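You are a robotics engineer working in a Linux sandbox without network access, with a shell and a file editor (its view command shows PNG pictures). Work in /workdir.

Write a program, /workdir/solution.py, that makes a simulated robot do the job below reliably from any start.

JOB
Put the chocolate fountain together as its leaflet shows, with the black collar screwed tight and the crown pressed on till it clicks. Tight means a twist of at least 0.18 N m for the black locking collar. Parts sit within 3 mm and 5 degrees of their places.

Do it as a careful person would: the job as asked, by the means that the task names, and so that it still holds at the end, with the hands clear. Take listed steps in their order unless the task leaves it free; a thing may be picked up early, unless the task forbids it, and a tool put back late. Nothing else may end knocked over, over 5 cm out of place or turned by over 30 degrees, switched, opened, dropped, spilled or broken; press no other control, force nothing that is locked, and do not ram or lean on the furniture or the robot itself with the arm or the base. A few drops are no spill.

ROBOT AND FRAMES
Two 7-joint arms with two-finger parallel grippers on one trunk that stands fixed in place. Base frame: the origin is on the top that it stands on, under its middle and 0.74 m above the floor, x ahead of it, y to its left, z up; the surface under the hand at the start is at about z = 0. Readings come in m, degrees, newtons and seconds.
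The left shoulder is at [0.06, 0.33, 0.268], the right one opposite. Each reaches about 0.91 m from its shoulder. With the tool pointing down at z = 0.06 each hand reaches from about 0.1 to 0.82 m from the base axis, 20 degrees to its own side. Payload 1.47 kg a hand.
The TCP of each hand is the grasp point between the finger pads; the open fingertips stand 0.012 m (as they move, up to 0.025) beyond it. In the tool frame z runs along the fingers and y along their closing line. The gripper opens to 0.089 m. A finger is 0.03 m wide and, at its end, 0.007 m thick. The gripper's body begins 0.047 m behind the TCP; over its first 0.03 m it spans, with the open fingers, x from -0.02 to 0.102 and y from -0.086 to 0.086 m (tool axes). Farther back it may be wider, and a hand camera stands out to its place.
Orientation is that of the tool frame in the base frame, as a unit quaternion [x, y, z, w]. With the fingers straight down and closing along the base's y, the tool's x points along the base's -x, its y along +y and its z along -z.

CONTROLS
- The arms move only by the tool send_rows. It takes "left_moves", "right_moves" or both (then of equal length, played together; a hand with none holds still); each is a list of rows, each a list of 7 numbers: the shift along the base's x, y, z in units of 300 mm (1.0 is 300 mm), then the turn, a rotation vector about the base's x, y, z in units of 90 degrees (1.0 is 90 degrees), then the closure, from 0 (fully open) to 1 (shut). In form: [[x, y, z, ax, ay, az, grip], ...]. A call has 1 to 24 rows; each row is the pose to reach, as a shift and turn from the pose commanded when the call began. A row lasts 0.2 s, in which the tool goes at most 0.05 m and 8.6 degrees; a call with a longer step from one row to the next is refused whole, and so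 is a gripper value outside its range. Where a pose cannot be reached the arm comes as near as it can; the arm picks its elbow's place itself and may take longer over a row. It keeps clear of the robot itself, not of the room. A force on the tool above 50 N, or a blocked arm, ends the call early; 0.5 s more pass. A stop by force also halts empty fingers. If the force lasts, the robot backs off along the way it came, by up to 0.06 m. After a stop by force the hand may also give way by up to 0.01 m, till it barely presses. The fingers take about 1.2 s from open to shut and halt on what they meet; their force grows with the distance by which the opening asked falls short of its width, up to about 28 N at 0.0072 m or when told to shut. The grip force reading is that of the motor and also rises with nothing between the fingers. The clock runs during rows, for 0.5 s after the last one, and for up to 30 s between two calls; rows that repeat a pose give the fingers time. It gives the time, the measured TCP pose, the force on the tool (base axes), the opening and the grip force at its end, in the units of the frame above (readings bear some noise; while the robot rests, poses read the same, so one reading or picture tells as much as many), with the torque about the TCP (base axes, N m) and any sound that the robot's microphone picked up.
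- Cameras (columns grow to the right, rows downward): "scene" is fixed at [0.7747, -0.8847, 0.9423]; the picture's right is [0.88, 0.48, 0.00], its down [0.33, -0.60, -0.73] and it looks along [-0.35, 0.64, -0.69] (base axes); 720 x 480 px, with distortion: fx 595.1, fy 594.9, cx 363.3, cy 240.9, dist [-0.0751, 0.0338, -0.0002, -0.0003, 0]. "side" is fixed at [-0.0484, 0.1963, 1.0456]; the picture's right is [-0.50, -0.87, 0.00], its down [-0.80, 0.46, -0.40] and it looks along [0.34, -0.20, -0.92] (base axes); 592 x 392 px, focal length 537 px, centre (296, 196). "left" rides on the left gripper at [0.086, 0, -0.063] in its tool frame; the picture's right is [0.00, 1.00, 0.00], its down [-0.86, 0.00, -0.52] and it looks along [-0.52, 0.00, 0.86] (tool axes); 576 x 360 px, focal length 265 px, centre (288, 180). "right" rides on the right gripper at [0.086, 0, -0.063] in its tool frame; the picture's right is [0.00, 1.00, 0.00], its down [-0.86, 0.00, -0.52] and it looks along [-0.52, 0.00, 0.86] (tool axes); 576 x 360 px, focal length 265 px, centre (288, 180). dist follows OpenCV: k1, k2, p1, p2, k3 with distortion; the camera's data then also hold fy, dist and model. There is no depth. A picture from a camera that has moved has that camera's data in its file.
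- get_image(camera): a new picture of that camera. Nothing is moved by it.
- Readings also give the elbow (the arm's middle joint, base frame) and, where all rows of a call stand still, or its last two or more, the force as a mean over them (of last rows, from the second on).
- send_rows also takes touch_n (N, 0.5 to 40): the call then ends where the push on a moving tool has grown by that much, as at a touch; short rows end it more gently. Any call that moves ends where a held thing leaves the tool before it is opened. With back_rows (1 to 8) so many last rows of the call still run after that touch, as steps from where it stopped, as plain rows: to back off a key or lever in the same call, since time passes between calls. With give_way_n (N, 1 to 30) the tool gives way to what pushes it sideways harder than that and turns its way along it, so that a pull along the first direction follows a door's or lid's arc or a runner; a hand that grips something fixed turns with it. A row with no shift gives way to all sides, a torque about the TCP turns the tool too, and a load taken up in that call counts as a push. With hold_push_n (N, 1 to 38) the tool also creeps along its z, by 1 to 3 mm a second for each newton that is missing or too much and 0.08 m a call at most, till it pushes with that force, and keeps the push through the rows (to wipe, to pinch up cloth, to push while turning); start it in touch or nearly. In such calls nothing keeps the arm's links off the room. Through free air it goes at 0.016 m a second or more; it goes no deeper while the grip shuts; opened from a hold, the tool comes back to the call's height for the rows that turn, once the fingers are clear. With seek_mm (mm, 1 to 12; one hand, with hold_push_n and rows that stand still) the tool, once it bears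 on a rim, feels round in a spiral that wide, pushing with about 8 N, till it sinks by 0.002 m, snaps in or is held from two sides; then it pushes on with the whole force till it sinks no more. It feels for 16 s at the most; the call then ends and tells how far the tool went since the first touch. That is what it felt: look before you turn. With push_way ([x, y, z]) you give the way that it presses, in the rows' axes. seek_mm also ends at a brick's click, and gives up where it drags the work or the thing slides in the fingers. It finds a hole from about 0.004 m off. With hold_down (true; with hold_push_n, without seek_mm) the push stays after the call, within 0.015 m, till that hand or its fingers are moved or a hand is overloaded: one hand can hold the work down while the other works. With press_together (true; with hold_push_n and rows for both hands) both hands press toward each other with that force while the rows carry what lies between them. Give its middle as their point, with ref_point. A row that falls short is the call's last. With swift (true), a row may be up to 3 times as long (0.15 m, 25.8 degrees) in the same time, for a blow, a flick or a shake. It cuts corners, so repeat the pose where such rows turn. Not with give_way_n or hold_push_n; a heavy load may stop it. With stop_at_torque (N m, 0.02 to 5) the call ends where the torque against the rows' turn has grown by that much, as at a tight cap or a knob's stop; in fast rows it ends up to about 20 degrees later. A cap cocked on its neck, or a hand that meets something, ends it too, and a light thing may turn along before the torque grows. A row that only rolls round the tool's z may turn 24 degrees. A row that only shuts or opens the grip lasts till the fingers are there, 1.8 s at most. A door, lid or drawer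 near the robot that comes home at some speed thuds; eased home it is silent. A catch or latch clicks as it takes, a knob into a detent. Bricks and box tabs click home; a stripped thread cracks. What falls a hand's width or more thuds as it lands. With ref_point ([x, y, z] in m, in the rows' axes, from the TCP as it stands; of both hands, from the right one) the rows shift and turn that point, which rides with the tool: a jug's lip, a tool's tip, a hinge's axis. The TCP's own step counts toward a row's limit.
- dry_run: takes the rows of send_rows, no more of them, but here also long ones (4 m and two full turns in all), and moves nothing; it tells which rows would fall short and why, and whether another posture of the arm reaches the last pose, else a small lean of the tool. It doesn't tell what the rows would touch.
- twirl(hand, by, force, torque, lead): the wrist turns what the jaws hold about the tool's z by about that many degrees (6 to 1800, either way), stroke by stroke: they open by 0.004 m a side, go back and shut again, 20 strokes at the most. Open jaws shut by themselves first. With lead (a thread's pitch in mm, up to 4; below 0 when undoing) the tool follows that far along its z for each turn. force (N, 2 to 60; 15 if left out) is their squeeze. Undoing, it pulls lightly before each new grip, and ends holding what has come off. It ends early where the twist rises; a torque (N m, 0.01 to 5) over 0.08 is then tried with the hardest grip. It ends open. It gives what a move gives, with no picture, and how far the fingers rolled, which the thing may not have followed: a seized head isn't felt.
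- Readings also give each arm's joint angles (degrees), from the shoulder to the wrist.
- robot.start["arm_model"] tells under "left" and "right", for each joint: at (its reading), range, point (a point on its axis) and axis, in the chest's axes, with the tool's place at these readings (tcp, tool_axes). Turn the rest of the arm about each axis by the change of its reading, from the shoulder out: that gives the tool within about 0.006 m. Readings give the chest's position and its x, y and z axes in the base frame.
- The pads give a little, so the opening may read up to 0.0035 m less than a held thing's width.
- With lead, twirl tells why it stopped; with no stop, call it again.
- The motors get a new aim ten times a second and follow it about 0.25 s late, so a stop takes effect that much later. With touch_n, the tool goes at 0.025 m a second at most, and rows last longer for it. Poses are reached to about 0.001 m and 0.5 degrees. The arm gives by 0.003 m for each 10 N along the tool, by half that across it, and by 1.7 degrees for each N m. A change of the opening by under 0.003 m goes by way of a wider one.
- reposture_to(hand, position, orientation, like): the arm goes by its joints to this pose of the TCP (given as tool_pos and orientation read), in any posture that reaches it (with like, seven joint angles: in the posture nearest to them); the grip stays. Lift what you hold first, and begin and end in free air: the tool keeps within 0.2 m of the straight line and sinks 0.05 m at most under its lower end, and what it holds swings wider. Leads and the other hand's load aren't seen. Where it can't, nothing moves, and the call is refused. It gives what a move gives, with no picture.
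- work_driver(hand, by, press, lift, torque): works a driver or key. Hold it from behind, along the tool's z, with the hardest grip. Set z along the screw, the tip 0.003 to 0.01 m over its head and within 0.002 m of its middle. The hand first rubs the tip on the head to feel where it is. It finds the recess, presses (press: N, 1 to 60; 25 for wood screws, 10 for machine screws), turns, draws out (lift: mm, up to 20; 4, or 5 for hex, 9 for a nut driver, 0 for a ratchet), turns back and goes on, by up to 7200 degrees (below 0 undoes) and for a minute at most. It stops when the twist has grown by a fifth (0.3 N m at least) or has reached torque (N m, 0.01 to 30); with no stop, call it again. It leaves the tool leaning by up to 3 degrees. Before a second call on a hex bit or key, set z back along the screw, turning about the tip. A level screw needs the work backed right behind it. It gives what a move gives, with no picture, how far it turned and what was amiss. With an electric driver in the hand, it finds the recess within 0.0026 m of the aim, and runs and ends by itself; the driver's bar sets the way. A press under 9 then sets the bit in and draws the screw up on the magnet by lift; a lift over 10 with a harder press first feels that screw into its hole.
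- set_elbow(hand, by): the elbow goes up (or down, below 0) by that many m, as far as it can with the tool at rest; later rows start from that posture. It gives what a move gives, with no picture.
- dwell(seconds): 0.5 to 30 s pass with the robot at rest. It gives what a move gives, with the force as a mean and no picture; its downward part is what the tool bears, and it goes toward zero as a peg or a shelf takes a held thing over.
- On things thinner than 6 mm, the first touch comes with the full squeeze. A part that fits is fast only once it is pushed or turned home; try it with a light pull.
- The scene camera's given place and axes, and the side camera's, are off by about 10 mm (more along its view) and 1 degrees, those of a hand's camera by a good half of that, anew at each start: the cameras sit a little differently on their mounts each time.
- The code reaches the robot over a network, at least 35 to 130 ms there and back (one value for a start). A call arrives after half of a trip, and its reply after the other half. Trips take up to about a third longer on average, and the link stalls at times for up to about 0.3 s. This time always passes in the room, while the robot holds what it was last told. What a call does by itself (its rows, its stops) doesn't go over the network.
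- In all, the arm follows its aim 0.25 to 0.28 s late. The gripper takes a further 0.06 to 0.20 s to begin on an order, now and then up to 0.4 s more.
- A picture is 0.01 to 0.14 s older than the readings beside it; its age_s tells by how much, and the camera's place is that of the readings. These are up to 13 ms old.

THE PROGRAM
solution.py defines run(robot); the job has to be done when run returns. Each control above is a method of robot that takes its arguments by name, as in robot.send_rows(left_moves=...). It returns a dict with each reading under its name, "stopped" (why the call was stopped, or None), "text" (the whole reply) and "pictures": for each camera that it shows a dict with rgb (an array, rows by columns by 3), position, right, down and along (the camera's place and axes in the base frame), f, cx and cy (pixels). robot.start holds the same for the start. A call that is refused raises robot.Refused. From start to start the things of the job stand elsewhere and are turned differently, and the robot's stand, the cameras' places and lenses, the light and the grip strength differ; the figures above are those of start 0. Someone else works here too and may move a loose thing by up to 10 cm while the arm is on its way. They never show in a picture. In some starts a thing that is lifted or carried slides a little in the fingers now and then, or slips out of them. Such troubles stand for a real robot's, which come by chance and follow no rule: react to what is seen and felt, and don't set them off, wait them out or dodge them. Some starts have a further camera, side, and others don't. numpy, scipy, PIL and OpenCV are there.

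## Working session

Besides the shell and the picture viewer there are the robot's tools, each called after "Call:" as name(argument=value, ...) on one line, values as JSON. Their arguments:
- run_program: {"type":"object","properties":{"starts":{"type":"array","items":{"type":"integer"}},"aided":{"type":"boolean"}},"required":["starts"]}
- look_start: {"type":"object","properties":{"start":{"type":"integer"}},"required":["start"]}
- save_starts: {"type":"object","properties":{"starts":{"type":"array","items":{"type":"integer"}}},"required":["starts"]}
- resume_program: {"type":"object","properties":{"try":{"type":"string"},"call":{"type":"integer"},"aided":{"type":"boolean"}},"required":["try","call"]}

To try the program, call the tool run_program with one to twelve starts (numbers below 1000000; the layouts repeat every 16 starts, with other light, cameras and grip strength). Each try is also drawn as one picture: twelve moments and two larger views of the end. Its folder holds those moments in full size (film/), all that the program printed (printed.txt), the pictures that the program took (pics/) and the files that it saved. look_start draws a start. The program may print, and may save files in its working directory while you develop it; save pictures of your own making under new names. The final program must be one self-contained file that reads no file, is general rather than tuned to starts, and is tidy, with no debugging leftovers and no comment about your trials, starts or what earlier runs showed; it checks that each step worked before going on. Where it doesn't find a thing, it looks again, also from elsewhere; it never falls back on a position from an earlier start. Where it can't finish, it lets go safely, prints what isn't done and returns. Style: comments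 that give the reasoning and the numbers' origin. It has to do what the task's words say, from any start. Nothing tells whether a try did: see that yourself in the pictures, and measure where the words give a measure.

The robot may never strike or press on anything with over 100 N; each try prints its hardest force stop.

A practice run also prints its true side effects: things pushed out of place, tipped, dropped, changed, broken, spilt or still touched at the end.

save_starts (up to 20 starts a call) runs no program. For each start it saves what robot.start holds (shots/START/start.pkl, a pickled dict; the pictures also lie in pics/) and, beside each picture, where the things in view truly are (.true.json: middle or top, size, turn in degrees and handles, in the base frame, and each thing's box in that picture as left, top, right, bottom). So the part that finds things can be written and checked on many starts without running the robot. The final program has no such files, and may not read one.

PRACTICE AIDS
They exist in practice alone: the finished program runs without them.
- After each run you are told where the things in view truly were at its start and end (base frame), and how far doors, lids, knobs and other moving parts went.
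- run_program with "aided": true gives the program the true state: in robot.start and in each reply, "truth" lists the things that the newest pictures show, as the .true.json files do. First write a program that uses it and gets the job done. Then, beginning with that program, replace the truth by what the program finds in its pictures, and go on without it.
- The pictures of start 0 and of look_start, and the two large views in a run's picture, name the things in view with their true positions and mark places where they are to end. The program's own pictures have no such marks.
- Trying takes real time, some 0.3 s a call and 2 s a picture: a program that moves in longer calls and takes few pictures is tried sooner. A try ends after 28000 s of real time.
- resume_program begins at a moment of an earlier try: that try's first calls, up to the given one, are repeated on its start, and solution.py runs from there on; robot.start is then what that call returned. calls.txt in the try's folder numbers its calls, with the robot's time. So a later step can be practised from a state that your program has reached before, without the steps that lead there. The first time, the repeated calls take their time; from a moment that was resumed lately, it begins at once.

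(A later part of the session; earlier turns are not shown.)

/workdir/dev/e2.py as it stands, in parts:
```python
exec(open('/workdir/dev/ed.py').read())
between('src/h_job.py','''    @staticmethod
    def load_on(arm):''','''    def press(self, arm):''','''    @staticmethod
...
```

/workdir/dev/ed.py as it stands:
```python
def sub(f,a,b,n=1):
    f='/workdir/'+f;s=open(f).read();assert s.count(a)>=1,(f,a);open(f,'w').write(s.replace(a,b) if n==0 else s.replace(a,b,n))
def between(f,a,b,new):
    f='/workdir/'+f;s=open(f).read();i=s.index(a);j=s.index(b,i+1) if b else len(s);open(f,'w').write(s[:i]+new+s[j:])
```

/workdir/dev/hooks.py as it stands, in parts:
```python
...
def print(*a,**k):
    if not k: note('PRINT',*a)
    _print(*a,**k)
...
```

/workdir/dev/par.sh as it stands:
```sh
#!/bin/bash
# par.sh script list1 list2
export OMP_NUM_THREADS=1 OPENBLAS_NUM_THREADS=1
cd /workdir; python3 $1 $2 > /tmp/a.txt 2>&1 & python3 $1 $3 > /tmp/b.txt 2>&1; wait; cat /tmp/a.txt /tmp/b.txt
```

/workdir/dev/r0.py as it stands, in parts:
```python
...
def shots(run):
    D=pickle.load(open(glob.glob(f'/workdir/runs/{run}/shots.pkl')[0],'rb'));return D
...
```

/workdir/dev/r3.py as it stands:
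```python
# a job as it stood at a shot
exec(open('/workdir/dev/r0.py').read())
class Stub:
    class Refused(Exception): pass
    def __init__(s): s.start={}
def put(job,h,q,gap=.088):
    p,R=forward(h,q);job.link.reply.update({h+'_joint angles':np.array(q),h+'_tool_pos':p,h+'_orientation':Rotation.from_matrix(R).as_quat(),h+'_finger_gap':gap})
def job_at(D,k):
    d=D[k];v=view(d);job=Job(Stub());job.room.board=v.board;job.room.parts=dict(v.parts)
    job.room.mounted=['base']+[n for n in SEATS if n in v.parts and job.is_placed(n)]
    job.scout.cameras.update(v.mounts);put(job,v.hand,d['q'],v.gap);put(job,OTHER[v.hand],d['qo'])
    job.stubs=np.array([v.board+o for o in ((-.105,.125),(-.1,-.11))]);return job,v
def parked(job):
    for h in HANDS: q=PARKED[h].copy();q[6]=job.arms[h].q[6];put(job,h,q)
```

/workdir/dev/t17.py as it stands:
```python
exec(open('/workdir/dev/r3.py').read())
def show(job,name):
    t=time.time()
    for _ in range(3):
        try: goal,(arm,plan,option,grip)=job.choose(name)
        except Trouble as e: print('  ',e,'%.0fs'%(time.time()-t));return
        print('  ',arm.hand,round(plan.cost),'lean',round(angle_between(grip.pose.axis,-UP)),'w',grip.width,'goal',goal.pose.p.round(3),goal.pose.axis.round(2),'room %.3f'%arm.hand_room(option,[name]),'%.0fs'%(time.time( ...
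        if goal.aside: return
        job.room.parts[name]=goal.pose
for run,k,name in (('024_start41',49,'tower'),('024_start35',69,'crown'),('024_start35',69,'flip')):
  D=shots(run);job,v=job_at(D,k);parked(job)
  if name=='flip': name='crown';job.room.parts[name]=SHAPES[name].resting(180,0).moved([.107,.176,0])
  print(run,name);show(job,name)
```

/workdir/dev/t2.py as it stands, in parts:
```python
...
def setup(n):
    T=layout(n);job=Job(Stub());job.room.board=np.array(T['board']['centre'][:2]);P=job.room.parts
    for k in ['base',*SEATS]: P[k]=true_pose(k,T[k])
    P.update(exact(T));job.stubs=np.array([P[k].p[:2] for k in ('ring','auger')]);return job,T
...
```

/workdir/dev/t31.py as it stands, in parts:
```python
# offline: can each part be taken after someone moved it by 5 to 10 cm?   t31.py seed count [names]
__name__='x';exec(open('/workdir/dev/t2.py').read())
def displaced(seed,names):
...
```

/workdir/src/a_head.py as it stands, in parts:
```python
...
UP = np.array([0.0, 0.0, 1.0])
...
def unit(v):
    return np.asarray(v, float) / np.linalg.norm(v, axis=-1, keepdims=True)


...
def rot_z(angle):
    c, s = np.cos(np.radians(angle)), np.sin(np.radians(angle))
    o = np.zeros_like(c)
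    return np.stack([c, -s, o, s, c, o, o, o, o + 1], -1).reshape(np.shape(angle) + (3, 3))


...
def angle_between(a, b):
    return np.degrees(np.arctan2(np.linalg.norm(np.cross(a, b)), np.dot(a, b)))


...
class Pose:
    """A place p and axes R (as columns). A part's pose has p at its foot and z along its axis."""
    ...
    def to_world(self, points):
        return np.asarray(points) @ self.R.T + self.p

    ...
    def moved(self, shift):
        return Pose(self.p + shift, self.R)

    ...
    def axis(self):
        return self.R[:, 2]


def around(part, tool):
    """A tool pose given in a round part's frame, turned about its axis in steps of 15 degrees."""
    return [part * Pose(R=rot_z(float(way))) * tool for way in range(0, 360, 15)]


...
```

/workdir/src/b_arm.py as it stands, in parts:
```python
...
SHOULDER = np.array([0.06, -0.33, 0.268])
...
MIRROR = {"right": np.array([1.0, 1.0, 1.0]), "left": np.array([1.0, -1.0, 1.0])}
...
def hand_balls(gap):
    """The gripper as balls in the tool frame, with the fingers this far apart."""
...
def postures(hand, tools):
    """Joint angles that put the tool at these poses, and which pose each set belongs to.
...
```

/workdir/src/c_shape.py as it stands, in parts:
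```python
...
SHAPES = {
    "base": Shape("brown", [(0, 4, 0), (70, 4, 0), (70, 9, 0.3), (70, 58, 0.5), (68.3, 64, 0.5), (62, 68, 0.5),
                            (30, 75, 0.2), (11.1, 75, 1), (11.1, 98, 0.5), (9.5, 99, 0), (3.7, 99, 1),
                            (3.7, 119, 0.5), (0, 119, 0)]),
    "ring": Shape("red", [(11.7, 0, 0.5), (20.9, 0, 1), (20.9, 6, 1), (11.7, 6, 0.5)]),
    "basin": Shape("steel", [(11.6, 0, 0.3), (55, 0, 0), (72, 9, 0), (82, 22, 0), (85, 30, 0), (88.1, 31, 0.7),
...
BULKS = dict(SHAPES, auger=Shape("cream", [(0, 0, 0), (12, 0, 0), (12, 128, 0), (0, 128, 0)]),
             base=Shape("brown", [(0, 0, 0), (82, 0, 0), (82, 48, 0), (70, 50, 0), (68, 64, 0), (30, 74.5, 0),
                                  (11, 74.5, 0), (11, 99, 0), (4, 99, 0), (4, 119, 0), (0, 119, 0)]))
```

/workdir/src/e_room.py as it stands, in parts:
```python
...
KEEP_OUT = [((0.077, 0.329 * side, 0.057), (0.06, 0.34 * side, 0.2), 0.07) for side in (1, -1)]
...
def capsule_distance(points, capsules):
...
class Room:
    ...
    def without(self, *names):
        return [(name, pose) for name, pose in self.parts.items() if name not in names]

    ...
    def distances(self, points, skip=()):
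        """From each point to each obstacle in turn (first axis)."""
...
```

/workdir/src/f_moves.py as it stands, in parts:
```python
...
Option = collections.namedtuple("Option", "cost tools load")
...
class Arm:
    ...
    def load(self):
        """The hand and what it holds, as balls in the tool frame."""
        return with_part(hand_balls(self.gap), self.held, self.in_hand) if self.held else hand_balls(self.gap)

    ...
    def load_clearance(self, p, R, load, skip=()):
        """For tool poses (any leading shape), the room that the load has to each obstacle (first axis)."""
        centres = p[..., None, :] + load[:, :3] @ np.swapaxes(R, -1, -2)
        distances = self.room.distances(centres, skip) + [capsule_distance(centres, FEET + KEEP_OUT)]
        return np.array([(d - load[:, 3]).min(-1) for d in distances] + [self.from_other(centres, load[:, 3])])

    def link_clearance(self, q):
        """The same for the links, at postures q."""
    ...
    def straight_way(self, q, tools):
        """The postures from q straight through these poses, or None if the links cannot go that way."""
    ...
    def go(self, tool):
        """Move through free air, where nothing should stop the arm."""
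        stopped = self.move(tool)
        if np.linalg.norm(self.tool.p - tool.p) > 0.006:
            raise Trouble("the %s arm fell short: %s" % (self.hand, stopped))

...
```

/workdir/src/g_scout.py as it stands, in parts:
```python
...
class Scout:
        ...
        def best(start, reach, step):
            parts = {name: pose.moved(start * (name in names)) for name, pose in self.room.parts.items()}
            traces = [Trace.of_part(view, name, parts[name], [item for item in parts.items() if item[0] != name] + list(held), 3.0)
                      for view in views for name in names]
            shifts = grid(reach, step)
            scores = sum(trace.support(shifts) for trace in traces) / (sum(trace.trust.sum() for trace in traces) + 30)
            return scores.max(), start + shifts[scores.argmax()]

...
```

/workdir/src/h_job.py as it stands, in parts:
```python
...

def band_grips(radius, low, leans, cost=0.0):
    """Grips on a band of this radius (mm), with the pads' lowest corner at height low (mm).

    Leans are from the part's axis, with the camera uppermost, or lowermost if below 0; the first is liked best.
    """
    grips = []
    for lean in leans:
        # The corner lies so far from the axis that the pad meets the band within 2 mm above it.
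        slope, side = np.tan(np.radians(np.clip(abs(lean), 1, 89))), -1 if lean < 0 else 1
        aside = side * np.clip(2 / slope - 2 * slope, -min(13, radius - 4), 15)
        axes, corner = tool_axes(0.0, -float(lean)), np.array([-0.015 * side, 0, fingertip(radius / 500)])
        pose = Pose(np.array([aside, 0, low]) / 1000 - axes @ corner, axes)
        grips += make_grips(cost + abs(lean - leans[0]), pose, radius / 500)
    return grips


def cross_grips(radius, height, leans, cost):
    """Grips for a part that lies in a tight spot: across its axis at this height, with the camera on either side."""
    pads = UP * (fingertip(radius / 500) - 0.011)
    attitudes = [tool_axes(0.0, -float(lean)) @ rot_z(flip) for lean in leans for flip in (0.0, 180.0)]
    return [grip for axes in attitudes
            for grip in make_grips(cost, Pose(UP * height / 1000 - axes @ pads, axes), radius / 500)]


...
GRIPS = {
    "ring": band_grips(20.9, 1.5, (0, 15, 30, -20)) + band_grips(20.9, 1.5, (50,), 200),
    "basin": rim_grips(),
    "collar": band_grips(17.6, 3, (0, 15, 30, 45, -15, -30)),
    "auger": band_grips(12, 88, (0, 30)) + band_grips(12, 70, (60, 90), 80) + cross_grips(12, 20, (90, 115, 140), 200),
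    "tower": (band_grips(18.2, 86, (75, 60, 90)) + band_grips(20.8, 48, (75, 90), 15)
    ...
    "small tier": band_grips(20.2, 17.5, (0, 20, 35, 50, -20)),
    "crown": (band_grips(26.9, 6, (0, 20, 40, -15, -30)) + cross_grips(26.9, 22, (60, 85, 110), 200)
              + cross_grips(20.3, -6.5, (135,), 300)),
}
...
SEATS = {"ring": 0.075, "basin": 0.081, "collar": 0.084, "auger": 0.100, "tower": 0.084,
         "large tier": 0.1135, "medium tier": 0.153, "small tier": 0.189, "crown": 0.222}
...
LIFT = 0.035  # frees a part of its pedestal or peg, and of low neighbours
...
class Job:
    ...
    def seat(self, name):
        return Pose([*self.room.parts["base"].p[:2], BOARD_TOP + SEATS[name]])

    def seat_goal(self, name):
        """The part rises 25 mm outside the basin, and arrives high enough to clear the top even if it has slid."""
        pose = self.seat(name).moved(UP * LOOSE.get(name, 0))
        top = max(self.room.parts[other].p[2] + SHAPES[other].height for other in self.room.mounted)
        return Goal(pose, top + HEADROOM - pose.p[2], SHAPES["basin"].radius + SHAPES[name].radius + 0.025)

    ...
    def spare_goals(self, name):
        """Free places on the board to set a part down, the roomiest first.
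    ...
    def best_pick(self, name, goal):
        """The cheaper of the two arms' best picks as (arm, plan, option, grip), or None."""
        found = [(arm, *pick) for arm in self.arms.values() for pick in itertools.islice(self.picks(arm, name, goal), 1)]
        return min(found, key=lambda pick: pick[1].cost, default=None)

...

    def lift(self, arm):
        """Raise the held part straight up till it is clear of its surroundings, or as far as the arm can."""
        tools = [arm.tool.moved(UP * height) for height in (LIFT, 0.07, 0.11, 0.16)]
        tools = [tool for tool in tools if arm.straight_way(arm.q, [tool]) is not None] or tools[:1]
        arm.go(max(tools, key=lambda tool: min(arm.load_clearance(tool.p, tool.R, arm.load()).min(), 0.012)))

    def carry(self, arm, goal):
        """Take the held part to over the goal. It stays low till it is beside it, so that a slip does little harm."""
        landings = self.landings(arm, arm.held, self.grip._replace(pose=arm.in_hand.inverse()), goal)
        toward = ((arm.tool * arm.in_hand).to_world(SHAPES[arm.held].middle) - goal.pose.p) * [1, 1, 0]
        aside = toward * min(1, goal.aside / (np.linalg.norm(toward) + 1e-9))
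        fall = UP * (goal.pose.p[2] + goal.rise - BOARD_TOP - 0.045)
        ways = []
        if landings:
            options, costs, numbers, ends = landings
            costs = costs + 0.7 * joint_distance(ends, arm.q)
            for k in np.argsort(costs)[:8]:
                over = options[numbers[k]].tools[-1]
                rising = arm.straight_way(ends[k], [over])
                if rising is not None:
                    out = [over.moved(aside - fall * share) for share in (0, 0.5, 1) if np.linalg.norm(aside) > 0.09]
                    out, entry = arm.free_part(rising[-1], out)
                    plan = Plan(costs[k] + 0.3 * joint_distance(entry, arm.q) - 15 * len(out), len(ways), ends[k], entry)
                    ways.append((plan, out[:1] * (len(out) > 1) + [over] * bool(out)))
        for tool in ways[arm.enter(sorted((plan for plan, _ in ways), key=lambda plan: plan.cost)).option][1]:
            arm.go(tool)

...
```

```bash
cd /workdir; cat > dev/why.py <<'E'
def why(job,name,grips=None,top=6):
    pose=job.room.parts[name];L=['floor','fridge','leaflet','mast','walls']+[n for n,_ in job.room.without(name)]+['feet','other'];out=[]
    for arm in job.arms.values():
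      for grip in grips or GRIPS[name]:
        for k,tool in enumerate(around(pose,grip.pose)):
            o=Option(0,[tool.moved(-tool.axis*.06*s) for s in (0,.5,1)],grip.load)
            r=arm.load_clearance(np.array([t.p for t in o.tools]),np.array([t.R for t in o.tools]),o.load,[name]).min(1);r[0]+=.02*(r[0]>0)
            if r.min()<-.012: continue
            q,_=postures(arm.hand,[tool])
            if not len(q): lr='no ik'
            else:
                c=arm.link_clearance(q);b=c.min(0).argmax();lr='%.0f %s'%(1000*c[:,b].min(),(L[:5]+list(job.room.parts)+['feet','own','other'])[c[:,b].argmin()])
            out.append((lr=='no ik',-min(r.min(),.003),arm.hand,'lean %.0f w %.0f open %.0f z %.0f'%(angle_between(grip.pose.axis,-UP),grip.width*1000,grip.opening*1000,grip.pose.p[2]*1000),'tool',tool.axis.round(2),'hand %.0f %s'%(1000*r.min(),L[r.argmin()]),'links',lr))
    out.sort(key=lambda o:o[:2]);print('  ',len(out),'near-free,',sum(o[0] for o in out),'without ik')
    for o in out[:top]: print('  ',*o[2:])
E
python3 - <<'E'
import sys;sys.argv=['x']
exec(open('/workdir/dev/t17.py').read().split('for run,k')[0]);exec(open('/workdir/dev/why.py').read())
D=shots('026_start56');job,v=job_at(D,23);parked(job);job.room.parts['collar']=Pose([.1497,.3588,0]);why(job,'collar')
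why(job,'collar',band_grips(17.6,3,(55,60,65)))
exec(open('/workdir/dev/t31.py').read())
for seed in (68,89,1097):
    job,name,n=displaced(seed,['collar','collar','crown','crown','tower','tower','small tier','medium tier','large tier','basin']);print(seed,job.room.parts[name].p,job.room.parts[name].axis);why(job,name)
E
```

```text
   32 near-free, 22 without ik
   left lean 45 w 35 open 51 z 31 tool [-0.61 -0.35 -0.71] hand -5 feet links 47 fridge
   left lean 45 w 35 open 43 z 31 tool [-0.61 -0.35 -0.71] hand -5 feet links 47 fridge
   left lean 45 w 35 open 51 z 31 tool [-0.68 -0.18 -0.71] hand -5 feet links 73 floor
   left lean 45 w 35 open 43 z 31 tool [-0.68 -0.18 -0.71] hand -5 feet links 73 floor
   left lean 45 w 35 open 51 z 31 tool [-0.71  0.   -0.71] hand -9 feet links 42 mast
   left lean 45 w 35 open 43 z 31 tool [-0.71  0.   -0.71] hand -9 feet links 42 mast
   60 near-free, 27 without ik
   left lean 60 w 35 open 51 z 28 tool [-0.84 -0.22 -0.5 ] hand -2 feet links 38 floor
   left lean 60 w 35 open 43 z 28 tool [-0.84 -0.22 -0.5 ] hand -2 feet links 38 floor
   left lean 60 w 35 open 51 z 28 tool [-0.75 -0.43 -0.5 ] hand -2 feet links 25 fridge
   left lean 60 w 35 open 43 z 28 tool [-0.75 -0.43 -0.5 ] hand -2 feet links 25 fridge
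   left lean 55 w 35 open 51 z 29 tool [-0.79 -0.21 -0.57] hand -3 feet links 50 floor
   left lean 55 w 35 open 43 z 29 tool [-0.79 -0.21 -0.57] hand -3 feet links 50 floor
68 [ 0.07 -0.23  0.03] [-0.99 -0.12 -0.07]
   168 near-free, 46 without ik
   left lean 75 w 36 open 52 z 107 tool [ 0.32  0.04 -0.95] hand 7 walls links -17 other
   left lean 75 w 36 open 44 z 107 tool [ 0.32  0.04 -0.95] hand 7 walls links -17 other
   left lean 90 w 36 open 52 z 101 tool [ 0.07  0.01 -1.  ] hand 13 other links -28 mast
   left lean 90 w 36 open 52 z 101 tool [ 0.1  -0.25 -0.96] hand 20 floor links -1 other
   left lean 90 w 36 open 44 z 101 tool [ 0.07  0.01 -1.  ] hand 13 other links -28 mast
   left lean 90 w 36 open 44 z 101 tool [ 0.1  -0.25 -0.96] hand 20 floor links -1 other
89 [ 0.11 -0.23  0.03] [-0.99 -0.1  -0.07]
   242 near-free, 62 without ik
   left lean 75 w 36 open 52 z 107 tool [ 0.32  0.03 -0.95] hand 5 feet links -26 other
   left lean 75 w 36 open 44 z 107 tool [ 0.32  0.03 -0.95] hand 6 feet links -26 other
   left lean 60 w 36 open 52 z 111 tool [ 0.56  0.06 -0.83] hand 9 feet links -2 walls
   left lean 60 w 36 open 44 z 111 tool [ 0.56  0.06 -0.83] hand 11 feet links -2 walls
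   left lean 75 w 36 open 52 z 107 tool [ 0.35 -0.21 -0.91] hand -1 floor links -9 other
   left lean 75 w 36 open 44 z 107 tool [ 0.35 -0.21 -0.91] hand -1 floor links -9 other
1097 [ 0.04 -0.08  0.03] [-1.    0.07 -0.07]
   280 near-free, 64 without ik
   right lean 155 w 47 open 55 z -1 tool [-0.87  0.17 -0.47] hand 2 mast links 18 small tier
   left lean 155 w 47 open 55 z -1 tool [-0.87  0.17 -0.47] hand 2 mast links 18 small tier
   right lean 140 w 47 open 55 z 1 tool [-0.71  0.22 -0.67] hand 1 mast links 50 small tier
   left lean 140 w 47 open 55 z 1 tool [-0.71  0.22 -0.67] hand 1 mast links 40 other
   left lean 90 w 47 open 55 z 10 tool [ 0.1   0.49 -0.86] hand -0 mast links -33 other
   left lean 90 w 47 open 55 z 10 tool [ 0.1   0.49 -0.86] hand -0 mast links -33 other
```

```bash
cd /workdir; python3 - <<'E'
exec(open('/workdir/dev/ed.py').read())
between('src/h_job.py','    def lift(self, arm):','    def carry(','''    def lift(self, arm):
        """Raise the held part till it is clear of its surroundings, or as far as the arm can."""
        # Beside an arm's foot the way up must slant: the zone that the robot keeps hands out of widens upward.
        hand, foot = hand_balls(arm.gap), SHOULDER * MIRROR["left" if arm.tool.p[1] > 0 else "right"]
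        room = (capsule_distance(arm.tool.to_world(hand[:, :3]) + UP * LIFT, KEEP_OUT) - hand[:, 3]).min()
        if room < 0:
            arm.go(arm.tool.moved(UP * LIFT + unit((arm.tool.p - foot) * [1, 1, 0]) * (0.006 - room)))
        tools = [arm.tool.moved(UP * height) for height in (LIFT, 0.07, 0.11, 0.16)]
        tools = [tool for tool in tools if arm.straight_way(arm.q, [tool]) is not None] or tools[:1]
        arm.go(max(tools, key=lambda tool: min(arm.load_clearance(tool.p, tool.R, arm.load()).min(), 0.012)))

''')
sub('src/h_job.py','def band_grips(radius, low, leans, cost=0.0):','def band_grips(radius, low, leans, cost=0.0, short=0.0):')
sub('src/h_job.py','''if below 0; the first is liked best.
''','''if below 0; the first is liked best.
    For a part that stands close before something, the pads may stop short by so many mm.
''')
sub('src/h_job.py','aside = side * np.clip(2 / slope - 2 * slope, -min(13, radius - 4), 15)','aside = side * (np.clip(2 / slope - 2 * slope, -min(13, radius - 4), 15) + short)')
sub('src/h_job.py','''band_grips(17.6, 3, (0, 15, 30, 45, -15, -30)),''','''band_grips(17.6, 3, (0, 15, 30, 45, -15, -30)) + band_grips(17.6, 1.5, (45, 55, -30), 200, short=7),''')
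sub('src/h_job.py','''    "crown": (band_grips(26.9, 6, (0, 20, 40, -15, -30)) + cross_grips(26.9, 22, (60, 85, 110), 200)
              + cross_grips(20.3, -6.5, (135,), 300)),''','''    "crown": (band_grips(26.9, 6, (0, 20, 40, -15, -30)) + band_grips(26.9, 6, (45, 55, -30), 200, short=8)
              + cross_grips(26.9, 22, (60, 85, 110), 200) + cross_grips(20.3, -6.5, (135,), 300)),''')
E
dev/mk.sh abcdefgh dev/hooks.py
cat > dev/t32.py <<'E'
# offline: parts that touch the foot's flange or the mast, all round
__name__='x';exec(open('/workdir/dev/t2.py').read())
name=sys.argv[1].replace('_',' ');n=int(sys.argv[2])
for c,r0 in (((.06,.33),.068),((.06,-.33),.068),((0,0),.054)):
  out=[]
  for a in range(-150,151,30):
    job,T=setup(n);room=job.room
    for k in SEATS:
        if k==name: break
        room.parts[k]=job.seat(k);room.mounted.append(k)
    res=None
    for extra in (.002,.012,.025,.04):
        p=Pose(np.r_[c,0]+rot_z(float(a))[:,0]*(r0+min(SHAPES[name].radius,{'crown':.024}.get(name,1))+extra));cv=p.to_world(BULKS[name].cover[:,:3])
        if np.min(room.distances(cv,[name]))<-.001 or abs(p.p[1]-room.board[1])>.42 or p.p[0]<room.board[0]-.42: continue
        room.parts[name]=p;res='X'
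        if job.best_pick(name,job.seat_goal(name)): res='%d'%(extra*1000);break
        if any(job.best_pick(name,s) for s in job.spare_goals(name)[:18:9]): res='%ds'%(extra*1000);break
    out.append('%d:%s'%(a,res or '-'))
  print(name,n,c,' '.join(out),flush=True)
E
python3 - <<'E'
import sys;sys.argv=['x']
exec(open('/workdir/dev/t17.py').read().split('for run,k')[0]);exec(open('/workdir/dev/why.py').read())
D=shots('026_start56');job,v=job_at(D,23);parked(job);job.room.parts['collar']=Pose([.1497,.3588,0]);show(job,'collar')
E
timeout 550 dev/par.sh dev/t32.py "collar 0" "crown 6"
```

```text
   left 454 lean 55 w 0.0352 goal [0.39 0.05 0.1 ] [0. 0. 1.] room 0.004 3s
collar 0 (0.06, 0.33) -150:X -120:2 -90:2 -60:2 -30:12 0:12 30:12 60:X 90:X 120:X 150:X
collar 0 (0.06, -0.33) -150:2 -120:2 -90:2 -60:2 -30:2 0:12 30:12 60:2 90:2 120:2 150:12
collar 0 (0, 0) -150:- -120:X -90:25 -60:12 -30:2 0:2 30:2 60:2 90:12 120:12 150:-
crown 6 (0.06, 0.33) -150:X -120:2 -90:2 -60:2 -30:2 0:2 30:2 60:25 90:X 120:X 150:X
crown 6 (0.06, -0.33) -150:- -120:- -90:- -60:- -30:- 0:2 30:2 60:2 90:2 120:2 150:12
crown 6 (0, 0) -150:- -120:12 -90:2 -60:2 -30:2 0:2 30:2 60:2 90:2 120:X 150:-
```

Call:
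run_program(starts=[56,60,61,62,63,64,65,66,67,68,69,70], aided=true)

```text
start 56: the program ran to its end; ended at 600 s after 284 calls; force stops 0; side effects: none; picture: runs/028_start56/film.png
truly, at the start (base frame, m): red sealing ring middle [0.27, 0.177, 0.019], turned -90.0 degrees; steel chocolate basin middle [0.43, 0.252, 0.026], turned -90.0 degrees; cream auger middle [0.275, -0.058, 0.073], turned -90.0 degrees; stepped steel tower middle [0.071, -0.163, 0.022], turned -94.0 degrees; large steel tier middle [0.45, -0.123, 0.025], turned -90.0 degrees; medium steel tier middle [0.445, -0.276, 0.024], turned -90.0 degrees; small steel tier middle [0.218, -0.307, 0.023], turned 55.0 degrees; black locking collar middle [0.2, 0.393, 0.013], turned -168.0 degrees; brown crown cup middle [0.2, 0.293, 0.018], turned -90.0 degrees; chocolate fountain base middle [0.38, 0.052, 0.069], turned -90.0 degrees; teal fountain board middle [0.375, 0.052, 0.011], turned -90.0 degrees; chocolate fountain leaflet middle [0.644, 0.052, 0.133], turned -90.0 degrees
truly, at the end (base frame, m): red sealing ring middle [0.385, 0.051, 0.087], turned -107.0 degrees; steel chocolate basin middle [0.386, 0.052, 0.106], turned -124.0 degrees; cream auger middle [0.385, 0.051, 0.173], turned -62.0 degrees; stepped steel tower middle [0.385, 0.051, 0.168], turned 114.0 degrees; large steel tier middle [0.385, 0.051, 0.138], turned -109.0 degrees; medium steel tier middle [0.385, 0.051, 0.177], turned -75.0 degrees; small steel tier middle [0.385, 0.051, 0.212], turned -50.0 degrees; black locking collar middle [0.385, 0.052, 0.1], turned -68.0 degrees; brown crown cup middle [0.385, 0.051, 0.243], turned -107.0 degrees
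The fountain is put together: the collar is tight and the crown has clicked.

start 60: the program ran to its end; ended at 681 s after 305 calls; force stops 0; side effects: none; picture: runs/028_start60/film.png
truly, at the start (base frame, m): red sealing ring middle [0.27, 0.127, 0.019], turned -90.0 degrees; steel chocolate basin middle [0.43, 0.202, 0.026], turned -90.0 degrees; cream auger middle [0.275, -0.108, 0.073], turned -90.0 degrees; stepped steel tower middle [0.078, -0.073, 0.021], turned 83.0 degrees; large steel tier middle [0.45, -0.173, 0.025], turned -90.0 degrees; medium steel tier middle [0.445, -0.326, 0.024], turned -90.0 degrees; small steel tier middle [0.197, -0.281, 0.021], turned 66.0 degrees; black locking collar middle [0.166, -0.017, 0.008], turned -95.0 degrees; brown crown cup middle [0.219, 0.238, 0.021], turned -22.0 degrees; chocolate fountain base middle [0.38, 0.002, 0.069], turned -90.0 degrees; teal fountain board middle [0.375, 0.002, 0.011], turned -90.0 degrees; chocolate fountain leaflet middle [0.645, 0.029, 0.133], turned -90.0 degrees
truly, at the end (base frame, m): red sealing ring middle [0.385, 0.003, 0.087], turned -122.0 degrees; steel chocolate basin middle [0.384, 0.002, 0.106], turned -90.0 degrees; cream auger middle [0.385, 0.001, 0.173], turned -150.0 degrees; stepped steel tower middle [0.384, 0.002, 0.168], turned 85.0 degrees; large steel tier middle [0.384, 0.002, 0.138], turned -75.0 degrees; medium steel tier middle [0.385, 0.002, 0.177], turned -75.0 degrees; small steel tier middle [0.385, 0.002, 0.212], turned 64.0 degrees; black locking collar middle [0.385, 0.002, 0.1], turned -171.0 degrees; brown crown cup middle [0.384, 0.002, 0.243], turned -53.0 degrees
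The fountain is put together: the collar is tight and the crown has clicked.

start 61: the program ran to its end; ended at 603 s after 273 calls; force stops 0; side effects: none; picture: runs/028_start61/film.png
truly, at the start (base frame, m): red sealing ring middle [0.27, 0.127, 0.019], turned -90.0 degrees; steel chocolate basin middle [0.43, 0.202, 0.026], turned -90.0 degrees; cream auger middle [0.275, -0.108, 0.073], turned -90.0 degrees; stepped steel tower middle [0.066, -0.183, 0.022], turned 96.0 degrees; large steel tier middle [0.45, -0.173, 0.025], turned -90.0 degrees; medium steel tier middle [0.445, -0.326, 0.024], turned -90.0 degrees; small steel tier middle [0.234, -0.319, 0.023], turned 167.0 degrees; black locking collar middle [0.245, 0.23, 0.017], turned -49.0 degrees; brown crown cup middle [0.239, 0.369, 0.021], turned 2.0 degrees; chocolate fountain base middle [0.38, 0.002, 0.069], turned -90.0 degrees; teal fountain board middle [0.375, 0.002, 0.011], turned -90.0 degrees; chocolate fountain leaflet middle [0.644, 0.002, 0.133], turned -90.0 degrees
truly, at the end (base frame, m): red sealing ring middle [0.384, 0.002, 0.087], turned -122.0 degrees; steel chocolate basin middle [0.385, 0.003, 0.106], turned -106.0 degrees; cream auger middle [0.385, 0.001, 0.173], turned -75.0 degrees; stepped steel tower middle [0.385, 0.002, 0.168], turned -110.0 degrees; large steel tier middle [0.385, 0.002, 0.138], turned -75.0 degrees; medium steel tier middle [0.385, 0.002, 0.177], turned -61.0 degrees; small steel tier middle [0.385, 0.002, 0.212], turned 77.0 degrees; black locking collar middle [0.385, 0.002, 0.1], turned -138.0 degrees; brown crown cup middle [0.385, 0.002, 0.243], turned 62.0 degrees
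The fountain is put together: the collar is tight and the crown has clicked.

start 62: the program ran to its end; ended at 608 s after 287 calls; force stops 0; side effects: none; picture: runs/028_start62/film.png
truly, at the start (base frame, m): red sealing ring middle [0.22, 0.177, 0.019], turned -90.0 degrees; steel chocolate basin middle [0.38, 0.252, 0.026], turned -90.0 degrees; cream auger middle [0.225, -0.058, 0.073], turned -90.0 degrees; stepped steel tower middle [0.033, -0.141, 0.021], turned 94.0 degrees; large steel tier middle [0.4, -0.123, 0.025], turned -90.0 degrees; medium steel tier middle [0.395, -0.276, 0.024], turned -90.0 degrees; small steel tier middle [0.185, -0.287, 0.023], turned -62.0 degrees; black locking collar middle [0.109, 0.066, 0.008], turned -151.0 degrees; brown crown cup middle [0.151, 0.254, 0.019], turned 83.0 degrees; chocolate fountain base middle [0.33, 0.052, 0.069], turned -90.0 degrees; teal fountain board middle [0.325, 0.052, 0.011], turned -90.0 degrees; chocolate fountain leaflet middle [0.599, 0.047, 0.133], turned -90.0 degrees
truly, at the end (base frame, m): red sealing ring middle [0.336, 0.052, 0.087], turned -120.0 degrees; steel chocolate basin middle [0.335, 0.053, 0.106], turned -89.0 degrees; cream auger middle [0.335, 0.052, 0.173], turned -30.0 degrees; stepped steel tower middle [0.334, 0.052, 0.168], turned -117.0 degrees; large steel tier middle [0.334, 0.052, 0.138], turned -76.0 degrees; medium steel tier middle [0.334, 0.052, 0.177], turned -90.0 degrees; small steel tier middle [0.334, 0.052, 0.212], turned -179.0 degrees; black locking collar middle [0.335, 0.052, 0.1], turned 166.0 degrees; brown crown cup middle [0.334, 0.052, 0.243], turned 54.0 degrees
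The fountain is put together: the collar is tight and the crown has clicked.

start 63: the program ran to its end; ended at 668 s after 311 calls; force stops 0; side effects: none; picture: runs/028_start63/film.png
truly, at the start (base frame, m): red sealing ring middle [0.27, 0.077, 0.019], turned -90.0 degrees; steel chocolate basin middle [0.43, 0.152, 0.026], turned -90.0 degrees; cream auger middle [0.275, -0.158, 0.073], turned -90.0 degrees; stepped steel tower middle [0.221, -0.245, 0.084], turned -20.0 degrees; large steel tier middle [0.45, -0.223, 0.025], turned -90.0 degrees; medium steel tier middle [0.445, -0.376, 0.024], turned -90.0 degrees; small steel tier middle [0.238, -0.375, 0.023], turned -175.0 degrees; black locking collar middle [0.155, -0.133, 0.008], turned -34.0 degrees; brown crown cup middle [0.172, 0.056, 0.012], turned -83.0 degrees; chocolate fountain base middle [0.38, -0.048, 0.069], turned -90.0 degrees; chocolate fountain leaflet middle [0.644, -0.048, 0.133], turned -90.0 degrees; teal fountain board middle [0.375, -0.048, 0.011], turned -90.0 degrees
truly, at the end (base frame, m): red sealing ring middle [0.384, -0.048, 0.087], turned -122.0 degrees; steel chocolate basin middle [0.385, -0.047, 0.106], turned -92.0 degrees; cream auger middle [0.385, -0.048, 0.173], turned -75.0 degrees; stepped steel tower middle [0.385, -0.047, 0.168], turned -79.0 degrees; large steel tier middle [0.385, -0.046, 0.138], turned -76.0 degrees; medium steel tier middle [0.385, -0.047, 0.177], turned -62.0 degrees; small steel tier middle [0.385, -0.047, 0.212], turned -179.0 degrees; black locking collar middle [0.384, -0.048, 0.1], turned -31.0 degrees; brown crown cup middle [0.385, -0.047, 0.243], turned -113.0 degrees
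While fitting the medium tier: the part slipped out of the fingers.
While fitting the small tier: the part slipped out of the fingers.
The fountain is put together: the collar is tight and the crown has clicked.

start 64: the program ran to its end; ended at 613 s after 274 calls; force stops 0; side effects: none; picture: runs/028_start64/film.png
truly, at the start (base frame, m): red sealing ring middle [0.27, 0.127, 0.019], turned -90.0 degrees; steel chocolate basin middle [0.43, 0.202, 0.026], turned -90.0 degrees; cream auger middle [0.275, -0.108, 0.073], turned -90.0 degrees; stepped steel tower middle [0.075, -0.118, 0.021], turned 91.0 degrees; large steel tier middle [0.45, -0.173, 0.025], turned -90.0 degrees; medium steel tier middle [0.445, -0.326, 0.024], turned -90.0 degrees; small steel tier middle [0.3, -0.313, 0.023], turned -90.0 degrees; black locking collar middle [0.195, 0.092, 0.012], turned 161.0 degrees; brown crown cup middle [0.231, 0.368, 0.021], turned -109.0 degrees; chocolate fountain base middle [0.38, 0.002, 0.069], turned -90.0 degrees; teal fountain board middle [0.375, 0.002, 0.011], turned -90.0 degrees; chocolate fountain leaflet middle [0.644, 0.002, 0.133], turned -90.0 degrees
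truly, at the end (base frame, m): red sealing ring middle [0.384, 0.002, 0.087], turned -121.0 degrees; steel chocolate basin middle [0.385, 0.003, 0.106], turned -106.0 degrees; cream auger middle [0.385, 0.002, 0.173], turned -56.0 degrees; stepped steel tower middle [0.385, 0.002, 0.168], turned 18.0 degrees; large steel tier middle [0.385, 0.002, 0.138], turned -75.0 degrees; medium steel tier middle [0.385, 0.001, 0.177], turned -76.0 degrees; small steel tier middle [0.385, 0.001, 0.212], turned -60.0 degrees; black locking collar middle [0.385, 0.002, 0.1], turned 122.0 degrees; brown crown cup middle [0.385, 0.002, 0.243], turned -49.0 degrees
The fountain is put together: the collar is tight and the crown has clicked.

start 65: the program ran to its end; ended at 683 s after 308 calls; force stops 0; side effects: none; picture: runs/028_start65/film.png
truly, at the start (base frame, m): red sealing ring middle [0.22, 0.177, 0.019], turned -90.0 degrees; steel chocolate basin middle [0.38, 0.252, 0.026], turned -90.0 degrees; cream auger middle [0.225, -0.058, 0.073], turned -90.0 degrees; stepped steel tower middle [0.026, -0.071, 0.021], turned -94.0 degrees; large steel tier middle [0.4, -0.123, 0.025], turned -90.0 degrees; medium steel tier middle [0.395, -0.276, 0.024], turned -90.0 degrees; small steel tier middle [0.15, -0.178, 0.021], turned 94.0 degrees; black locking collar middle [0.041, 0.209, 0.008], turned 65.0 degrees; brown crown cup middle [0.187, 0.067, 0.021], turned 78.0 degrees; chocolate fountain base middle [0.33, 0.052, 0.069], turned -90.0 degrees; chocolate fountain leaflet middle [0.594, 0.052, 0.133], turned -90.0 degrees; teal fountain board middle [0.325, 0.052, 0.011], turned -90.0 degrees
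truly, at the end (base frame, m): red sealing ring middle [0.335, 0.052, 0.087], turned -105.0 degrees; steel chocolate basin middle [0.335, 0.053, 0.106], turned -105.0 degrees; cream auger middle [0.335, 0.052, 0.173], turned -45.0 degrees; stepped steel tower middle [0.336, 0.053, 0.168], turned -90.0 degrees; large steel tier middle [0.336, 0.053, 0.138], turned -45.0 degrees; medium steel tier middle [0.336, 0.053, 0.177], turned -73.0 degrees; small steel tier middle [0.336, 0.052, 0.212], turned 111.0 degrees; black locking collar middle [0.335, 0.052, 0.1], turned -68.0 degrees; brown crown cup middle [0.336, 0.053, 0.243], turned 62.0 degrees
The fountain is put together: the collar is tight and the crown has clicked.

start 66: the program ran to its end; ended at 650 s after 303 calls; force stops 0; side effects: none; picture: runs/028_start66/film.png
truly, at the start (base frame, m): red sealing ring middle [0.22, 0.127, 0.019], turned -90.0 degrees; steel chocolate basin middle [0.38, 0.202, 0.026], turned -90.0 degrees; cream auger middle [0.225, -0.108, 0.073], turned -90.0 degrees; stepped steel tower middle [0.123, 0.012, 0.075], turned 82.0 degrees; large steel tier middle [0.4, -0.173, 0.025], turned -90.0 degrees; medium steel tier middle [0.154, -0.197, 0.023], turned 173.0 degrees; small steel tier middle [0.182, -0.356, 0.023], turned 70.0 degrees; black locking collar middle [0.163, 0.369, 0.017], turned -173.0 degrees; brown crown cup middle [0.045, 0.174, 0.012], turned 41.0 degrees; chocolate fountain base middle [0.33, 0.002, 0.069], turned -90.0 degrees; chocolate fountain leaflet middle [0.594, 0.002, 0.133], turned -90.0 degrees; teal fountain board middle [0.325, 0.002, 0.011], turned -90.0 degrees
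truly, at the end (base frame, m): red sealing ring middle [0.334, 0.002, 0.087], turned -106.0 degrees; steel chocolate basin middle [0.335, 0.003, 0.106], turned -122.0 degrees; cream auger middle [0.335, 0.002, 0.173], turned -90.0 degrees; stepped steel tower middle [0.335, 0.002, 0.168], turned 38.0 degrees; large steel tier middle [0.334, 0.002, 0.138], turned -75.0 degrees; medium steel tier middle [0.335, 0.003, 0.177], turned 173.0 degrees; small steel tier middle [0.335, 0.002, 0.212], turned 41.0 degrees; black locking collar middle [0.335, 0.002, 0.1], turned 103.0 degrees; brown crown cup middle [0.335, 0.002, 0.243], turned -3.0 degrees
While fitting the collar: the collar is not tight (0.20 N m).
The fountain is put together: the collar is tight and the crown has clicked.

start 67: the program ran to its end; ended at 659 s after 307 calls; force stops 0; side effects: none; picture: runs/028_start67/film.png
truly, at the start (base frame, m): red sealing ring middle [0.27, 0.127, 0.019], turned -90.0 degrees; steel chocolate basin middle [0.43, 0.202, 0.026], turned -90.0 degrees; cream auger middle [0.275, -0.108, 0.073], turned -90.0 degrees; stepped steel tower middle [0.212, -0.014, 0.084], turned 2.0 degrees; large steel tier middle [0.45, -0.173, 0.025], turned -90.0 degrees; medium steel tier middle [0.445, -0.326, 0.024], turned -90.0 degrees; small steel tier middle [0.195, -0.189, 0.021], turned -91.0 degrees; black locking collar middle [0.125, 0.075, 0.008], turned -129.0 degrees; brown crown cup middle [0.203, 0.355, 0.019], turned 119.0 degrees; chocolate fountain base middle [0.38, 0.002, 0.069], turned -90.0 degrees; teal fountain board middle [0.375, 0.002, 0.011], turned -90.0 degrees; chocolate fountain leaflet middle [0.644, 0.002,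 0.133], turned -90.0 degrees
truly, at the end (base frame, m): red sealing ring middle [0.384, 0.002, 0.087], turned -106.0 degrees; steel chocolate basin middle [0.384, 0.002, 0.106], turned -105.0 degrees; cream auger middle [0.385, 0.002, 0.173], turned -46.0 degrees; stepped steel tower middle [0.386, 0.002, 0.168], turned 33.0 degrees; large steel tier middle [0.387, 0.002, 0.138], turned -60.0 degrees; medium steel tier middle [0.386, 0.002, 0.177], turned -74.0 degrees; small steel tier middle [0.386, 0.002, 0.212], turned -17.0 degrees; black locking collar middle [0.385, 0.002, 0.1], turned 164.0 degrees; brown crown cup middle [0.386, 0.002, 0.243], turned 150.0 degrees
The fountain is put together: the collar is tight and the crown has clicked.

start 68: the program ran to its end; ended at 679 s after 304 calls; force stops 0; side effects: none; picture: runs/028_start68/film.png
truly, at the start (base frame, m): red sealing ring middle [0.27, 0.127, 0.019], turned -90.0 degrees; steel chocolate basin middle [0.43, 0.202, 0.026], turned -90.0 degrees; cream auger middle [0.275, -0.108, 0.073], turned -90.0 degrees; stepped steel tower middle [0.074, -0.204, 0.021], turned 97.0 degrees; large steel tier middle [0.45, -0.173, 0.025], turned -90.0 degrees; medium steel tier middle [0.445, -0.326, 0.024], turned -90.0 degrees; small steel tier middle [0.227, -0.359, 0.023], turned -12.0 degrees; black locking collar middle [0.168, -0.025, 0.008], turned 27.0 degrees; brown crown cup middle [0.126, 0.157, 0.012], turned 73.0 degrees; chocolate fountain base middle [0.38, 0.002, 0.069], turned -90.0 degrees; teal fountain board middle [0.375, 0.002, 0.011], turned -90.0 degrees; chocolate fountain leaflet middle [0.644, 0.002, 0.133], turned -90.0 degrees
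truly, at the end (base frame, m): red sealing ring middle [0.385, 0.002, 0.087], turned -108.0 degrees; steel chocolate basin middle [0.385, 0.003, 0.106], turned -93.0 degrees; cream auger middle [0.385, 0.002, 0.173], turned -62.0 degrees; stepped steel tower middle [0.384, 0.003, 0.168], turned -21.0 degrees; large steel tier middle [0.384, 0.002, 0.138], turned -77.0 degrees; medium steel tier middle [0.384, 0.003, 0.177], turned -89.0 degrees; small steel tier middle [0.384, 0.003, 0.212], turned -102.0 degrees; black locking collar middle [0.385, 0.003, 0.1], turned 16.0 degrees; brown crown cup middle [0.384, 0.003, 0.243], turned 44.0 degrees
The fountain is put together: the collar is tight and the crown has clicked.

start 69: the program ran to its end; ended at 714 s after 338 calls; force stops 0; side effects: none; picture: runs/028_start69/film.png
truly, at the start (base frame, m): red sealing ring middle [0.27, 0.127, 0.019], turned -90.0 degrees; steel chocolate basin middle [0.43, 0.202, 0.026], turned -90.0 degrees; cream auger middle [0.275, -0.108, 0.073], turned -90.0 degrees; stepped steel tower middle [0.09, -0.206, 0.022], turned -90.0 degrees; large steel tier middle [0.45, -0.173, 0.025], turned -90.0 degrees; medium steel tier middle [0.445, -0.326, 0.024], turned -90.0 degrees; small steel tier middle [0.217, -0.331, 0.023], turned -30.0 degrees; black locking collar middle [0.156, 0.125, 0.008], turned -138.0 degrees; brown crown cup middle [0.217, 0.326, 0.021], turned 29.0 degrees; chocolate fountain base middle [0.38, 0.002, 0.069], turned -90.0 degrees; teal fountain board middle [0.375, 0.002, 0.011], turned -90.0 degrees; chocolate fountain leaflet middle [0.644, 0.002, 0.133], turned -90.0 degrees
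truly, at the end (base frame, m): red sealing ring middle [0.385, 0.002, 0.087], turned -121.0 degrees; steel chocolate basin middle [0.386, 0.002, 0.106], turned -107.0 degrees; cream auger middle [0.385, 0.003, 0.173], turned -78.0 degrees; stepped steel tower middle [0.386, 0.003, 0.168], turned -85.0 degrees; large steel tier middle [0.386, 0.002, 0.138], turned -75.0 degrees; medium steel tier middle [0.386, 0.002, 0.177], turned -92.0 degrees; small steel tier middle [0.386, 0.003, 0.212], turned -58.0 degrees; black locking collar middle [0.385, 0.002, 0.1], turned -147.0 degrees; brown crown cup middle [0.386, 0.003, 0.243], turned -75.0 degrees
While fitting the basin: the part slipped out of the fingers.
While fitting the medium tier: the medium tier is not where it was.
While fitting the crown: the part slipped out of the fingers.
The fountain is put together: the collar is tight and the crown has clicked.

start 70: the program ran to its end; ended at 606 s after 281 calls; force stops 0; side effects: none; picture: runs/028_start70/film.png
truly, at the start (base frame, m): red sealing ring middle [0.27, 0.177, 0.019], turned -90.0 degrees; steel chocolate basin middle [0.43, 0.252, 0.026], turned -90.0 degrees; cream auger middle [0.275, -0.058, 0.073], turned -90.0 degrees; stepped steel tower middle [0.106, -0.118, 0.022], turned -105.0 degrees; large steel tier middle [0.45, -0.123, 0.025], turned -90.0 degrees; medium steel tier middle [0.445, -0.276, 0.024], turned -90.0 degrees; small steel tier middle [0.197, -0.18, 0.021], turned -164.0 degrees; black locking collar middle [0.169, 0.104, 0.008], turned -47.0 degrees; brown crown cup middle [0.229, 0.401, 0.021], turned -145.0 degrees; chocolate fountain base middle [0.38, 0.052, 0.069], turned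 -90.0 degrees; teal fountain board middle [0.375, 0.052, 0.011], turned -90.0 degrees; chocolate fountain leaflet middle [0.644, 0.052, 0.133], turned -90.0 degrees
truly, at the end (base frame, m): red sealing ring middle [0.385, 0.052, 0.087], turned -123.0 degrees; steel chocolate basin middle [0.385, 0.051, 0.106], turned -109.0 degrees; cream auger middle [0.385, 0.051, 0.173], turned -60.0 degrees; stepped steel tower middle [0.385, 0.05, 0.168], turned 3.0 degrees; large steel tier middle [0.385, 0.05, 0.138], turned -75.0 degrees; medium steel tier middle [0.385, 0.05, 0.177], turned -75.0 degrees; small steel tier middle [0.385, 0.05, 0.212], turned -162.0 degrees; black locking collar middle [0.385, 0.051, 0.1], turned -90.0 degrees; brown crown cup middle [0.385, 0.05, 0.243], turned -116.0 degrees
While fitting the basin: the basin is not where it was.
The fountain is put together: the collar is tight and the crown has clicked.
```

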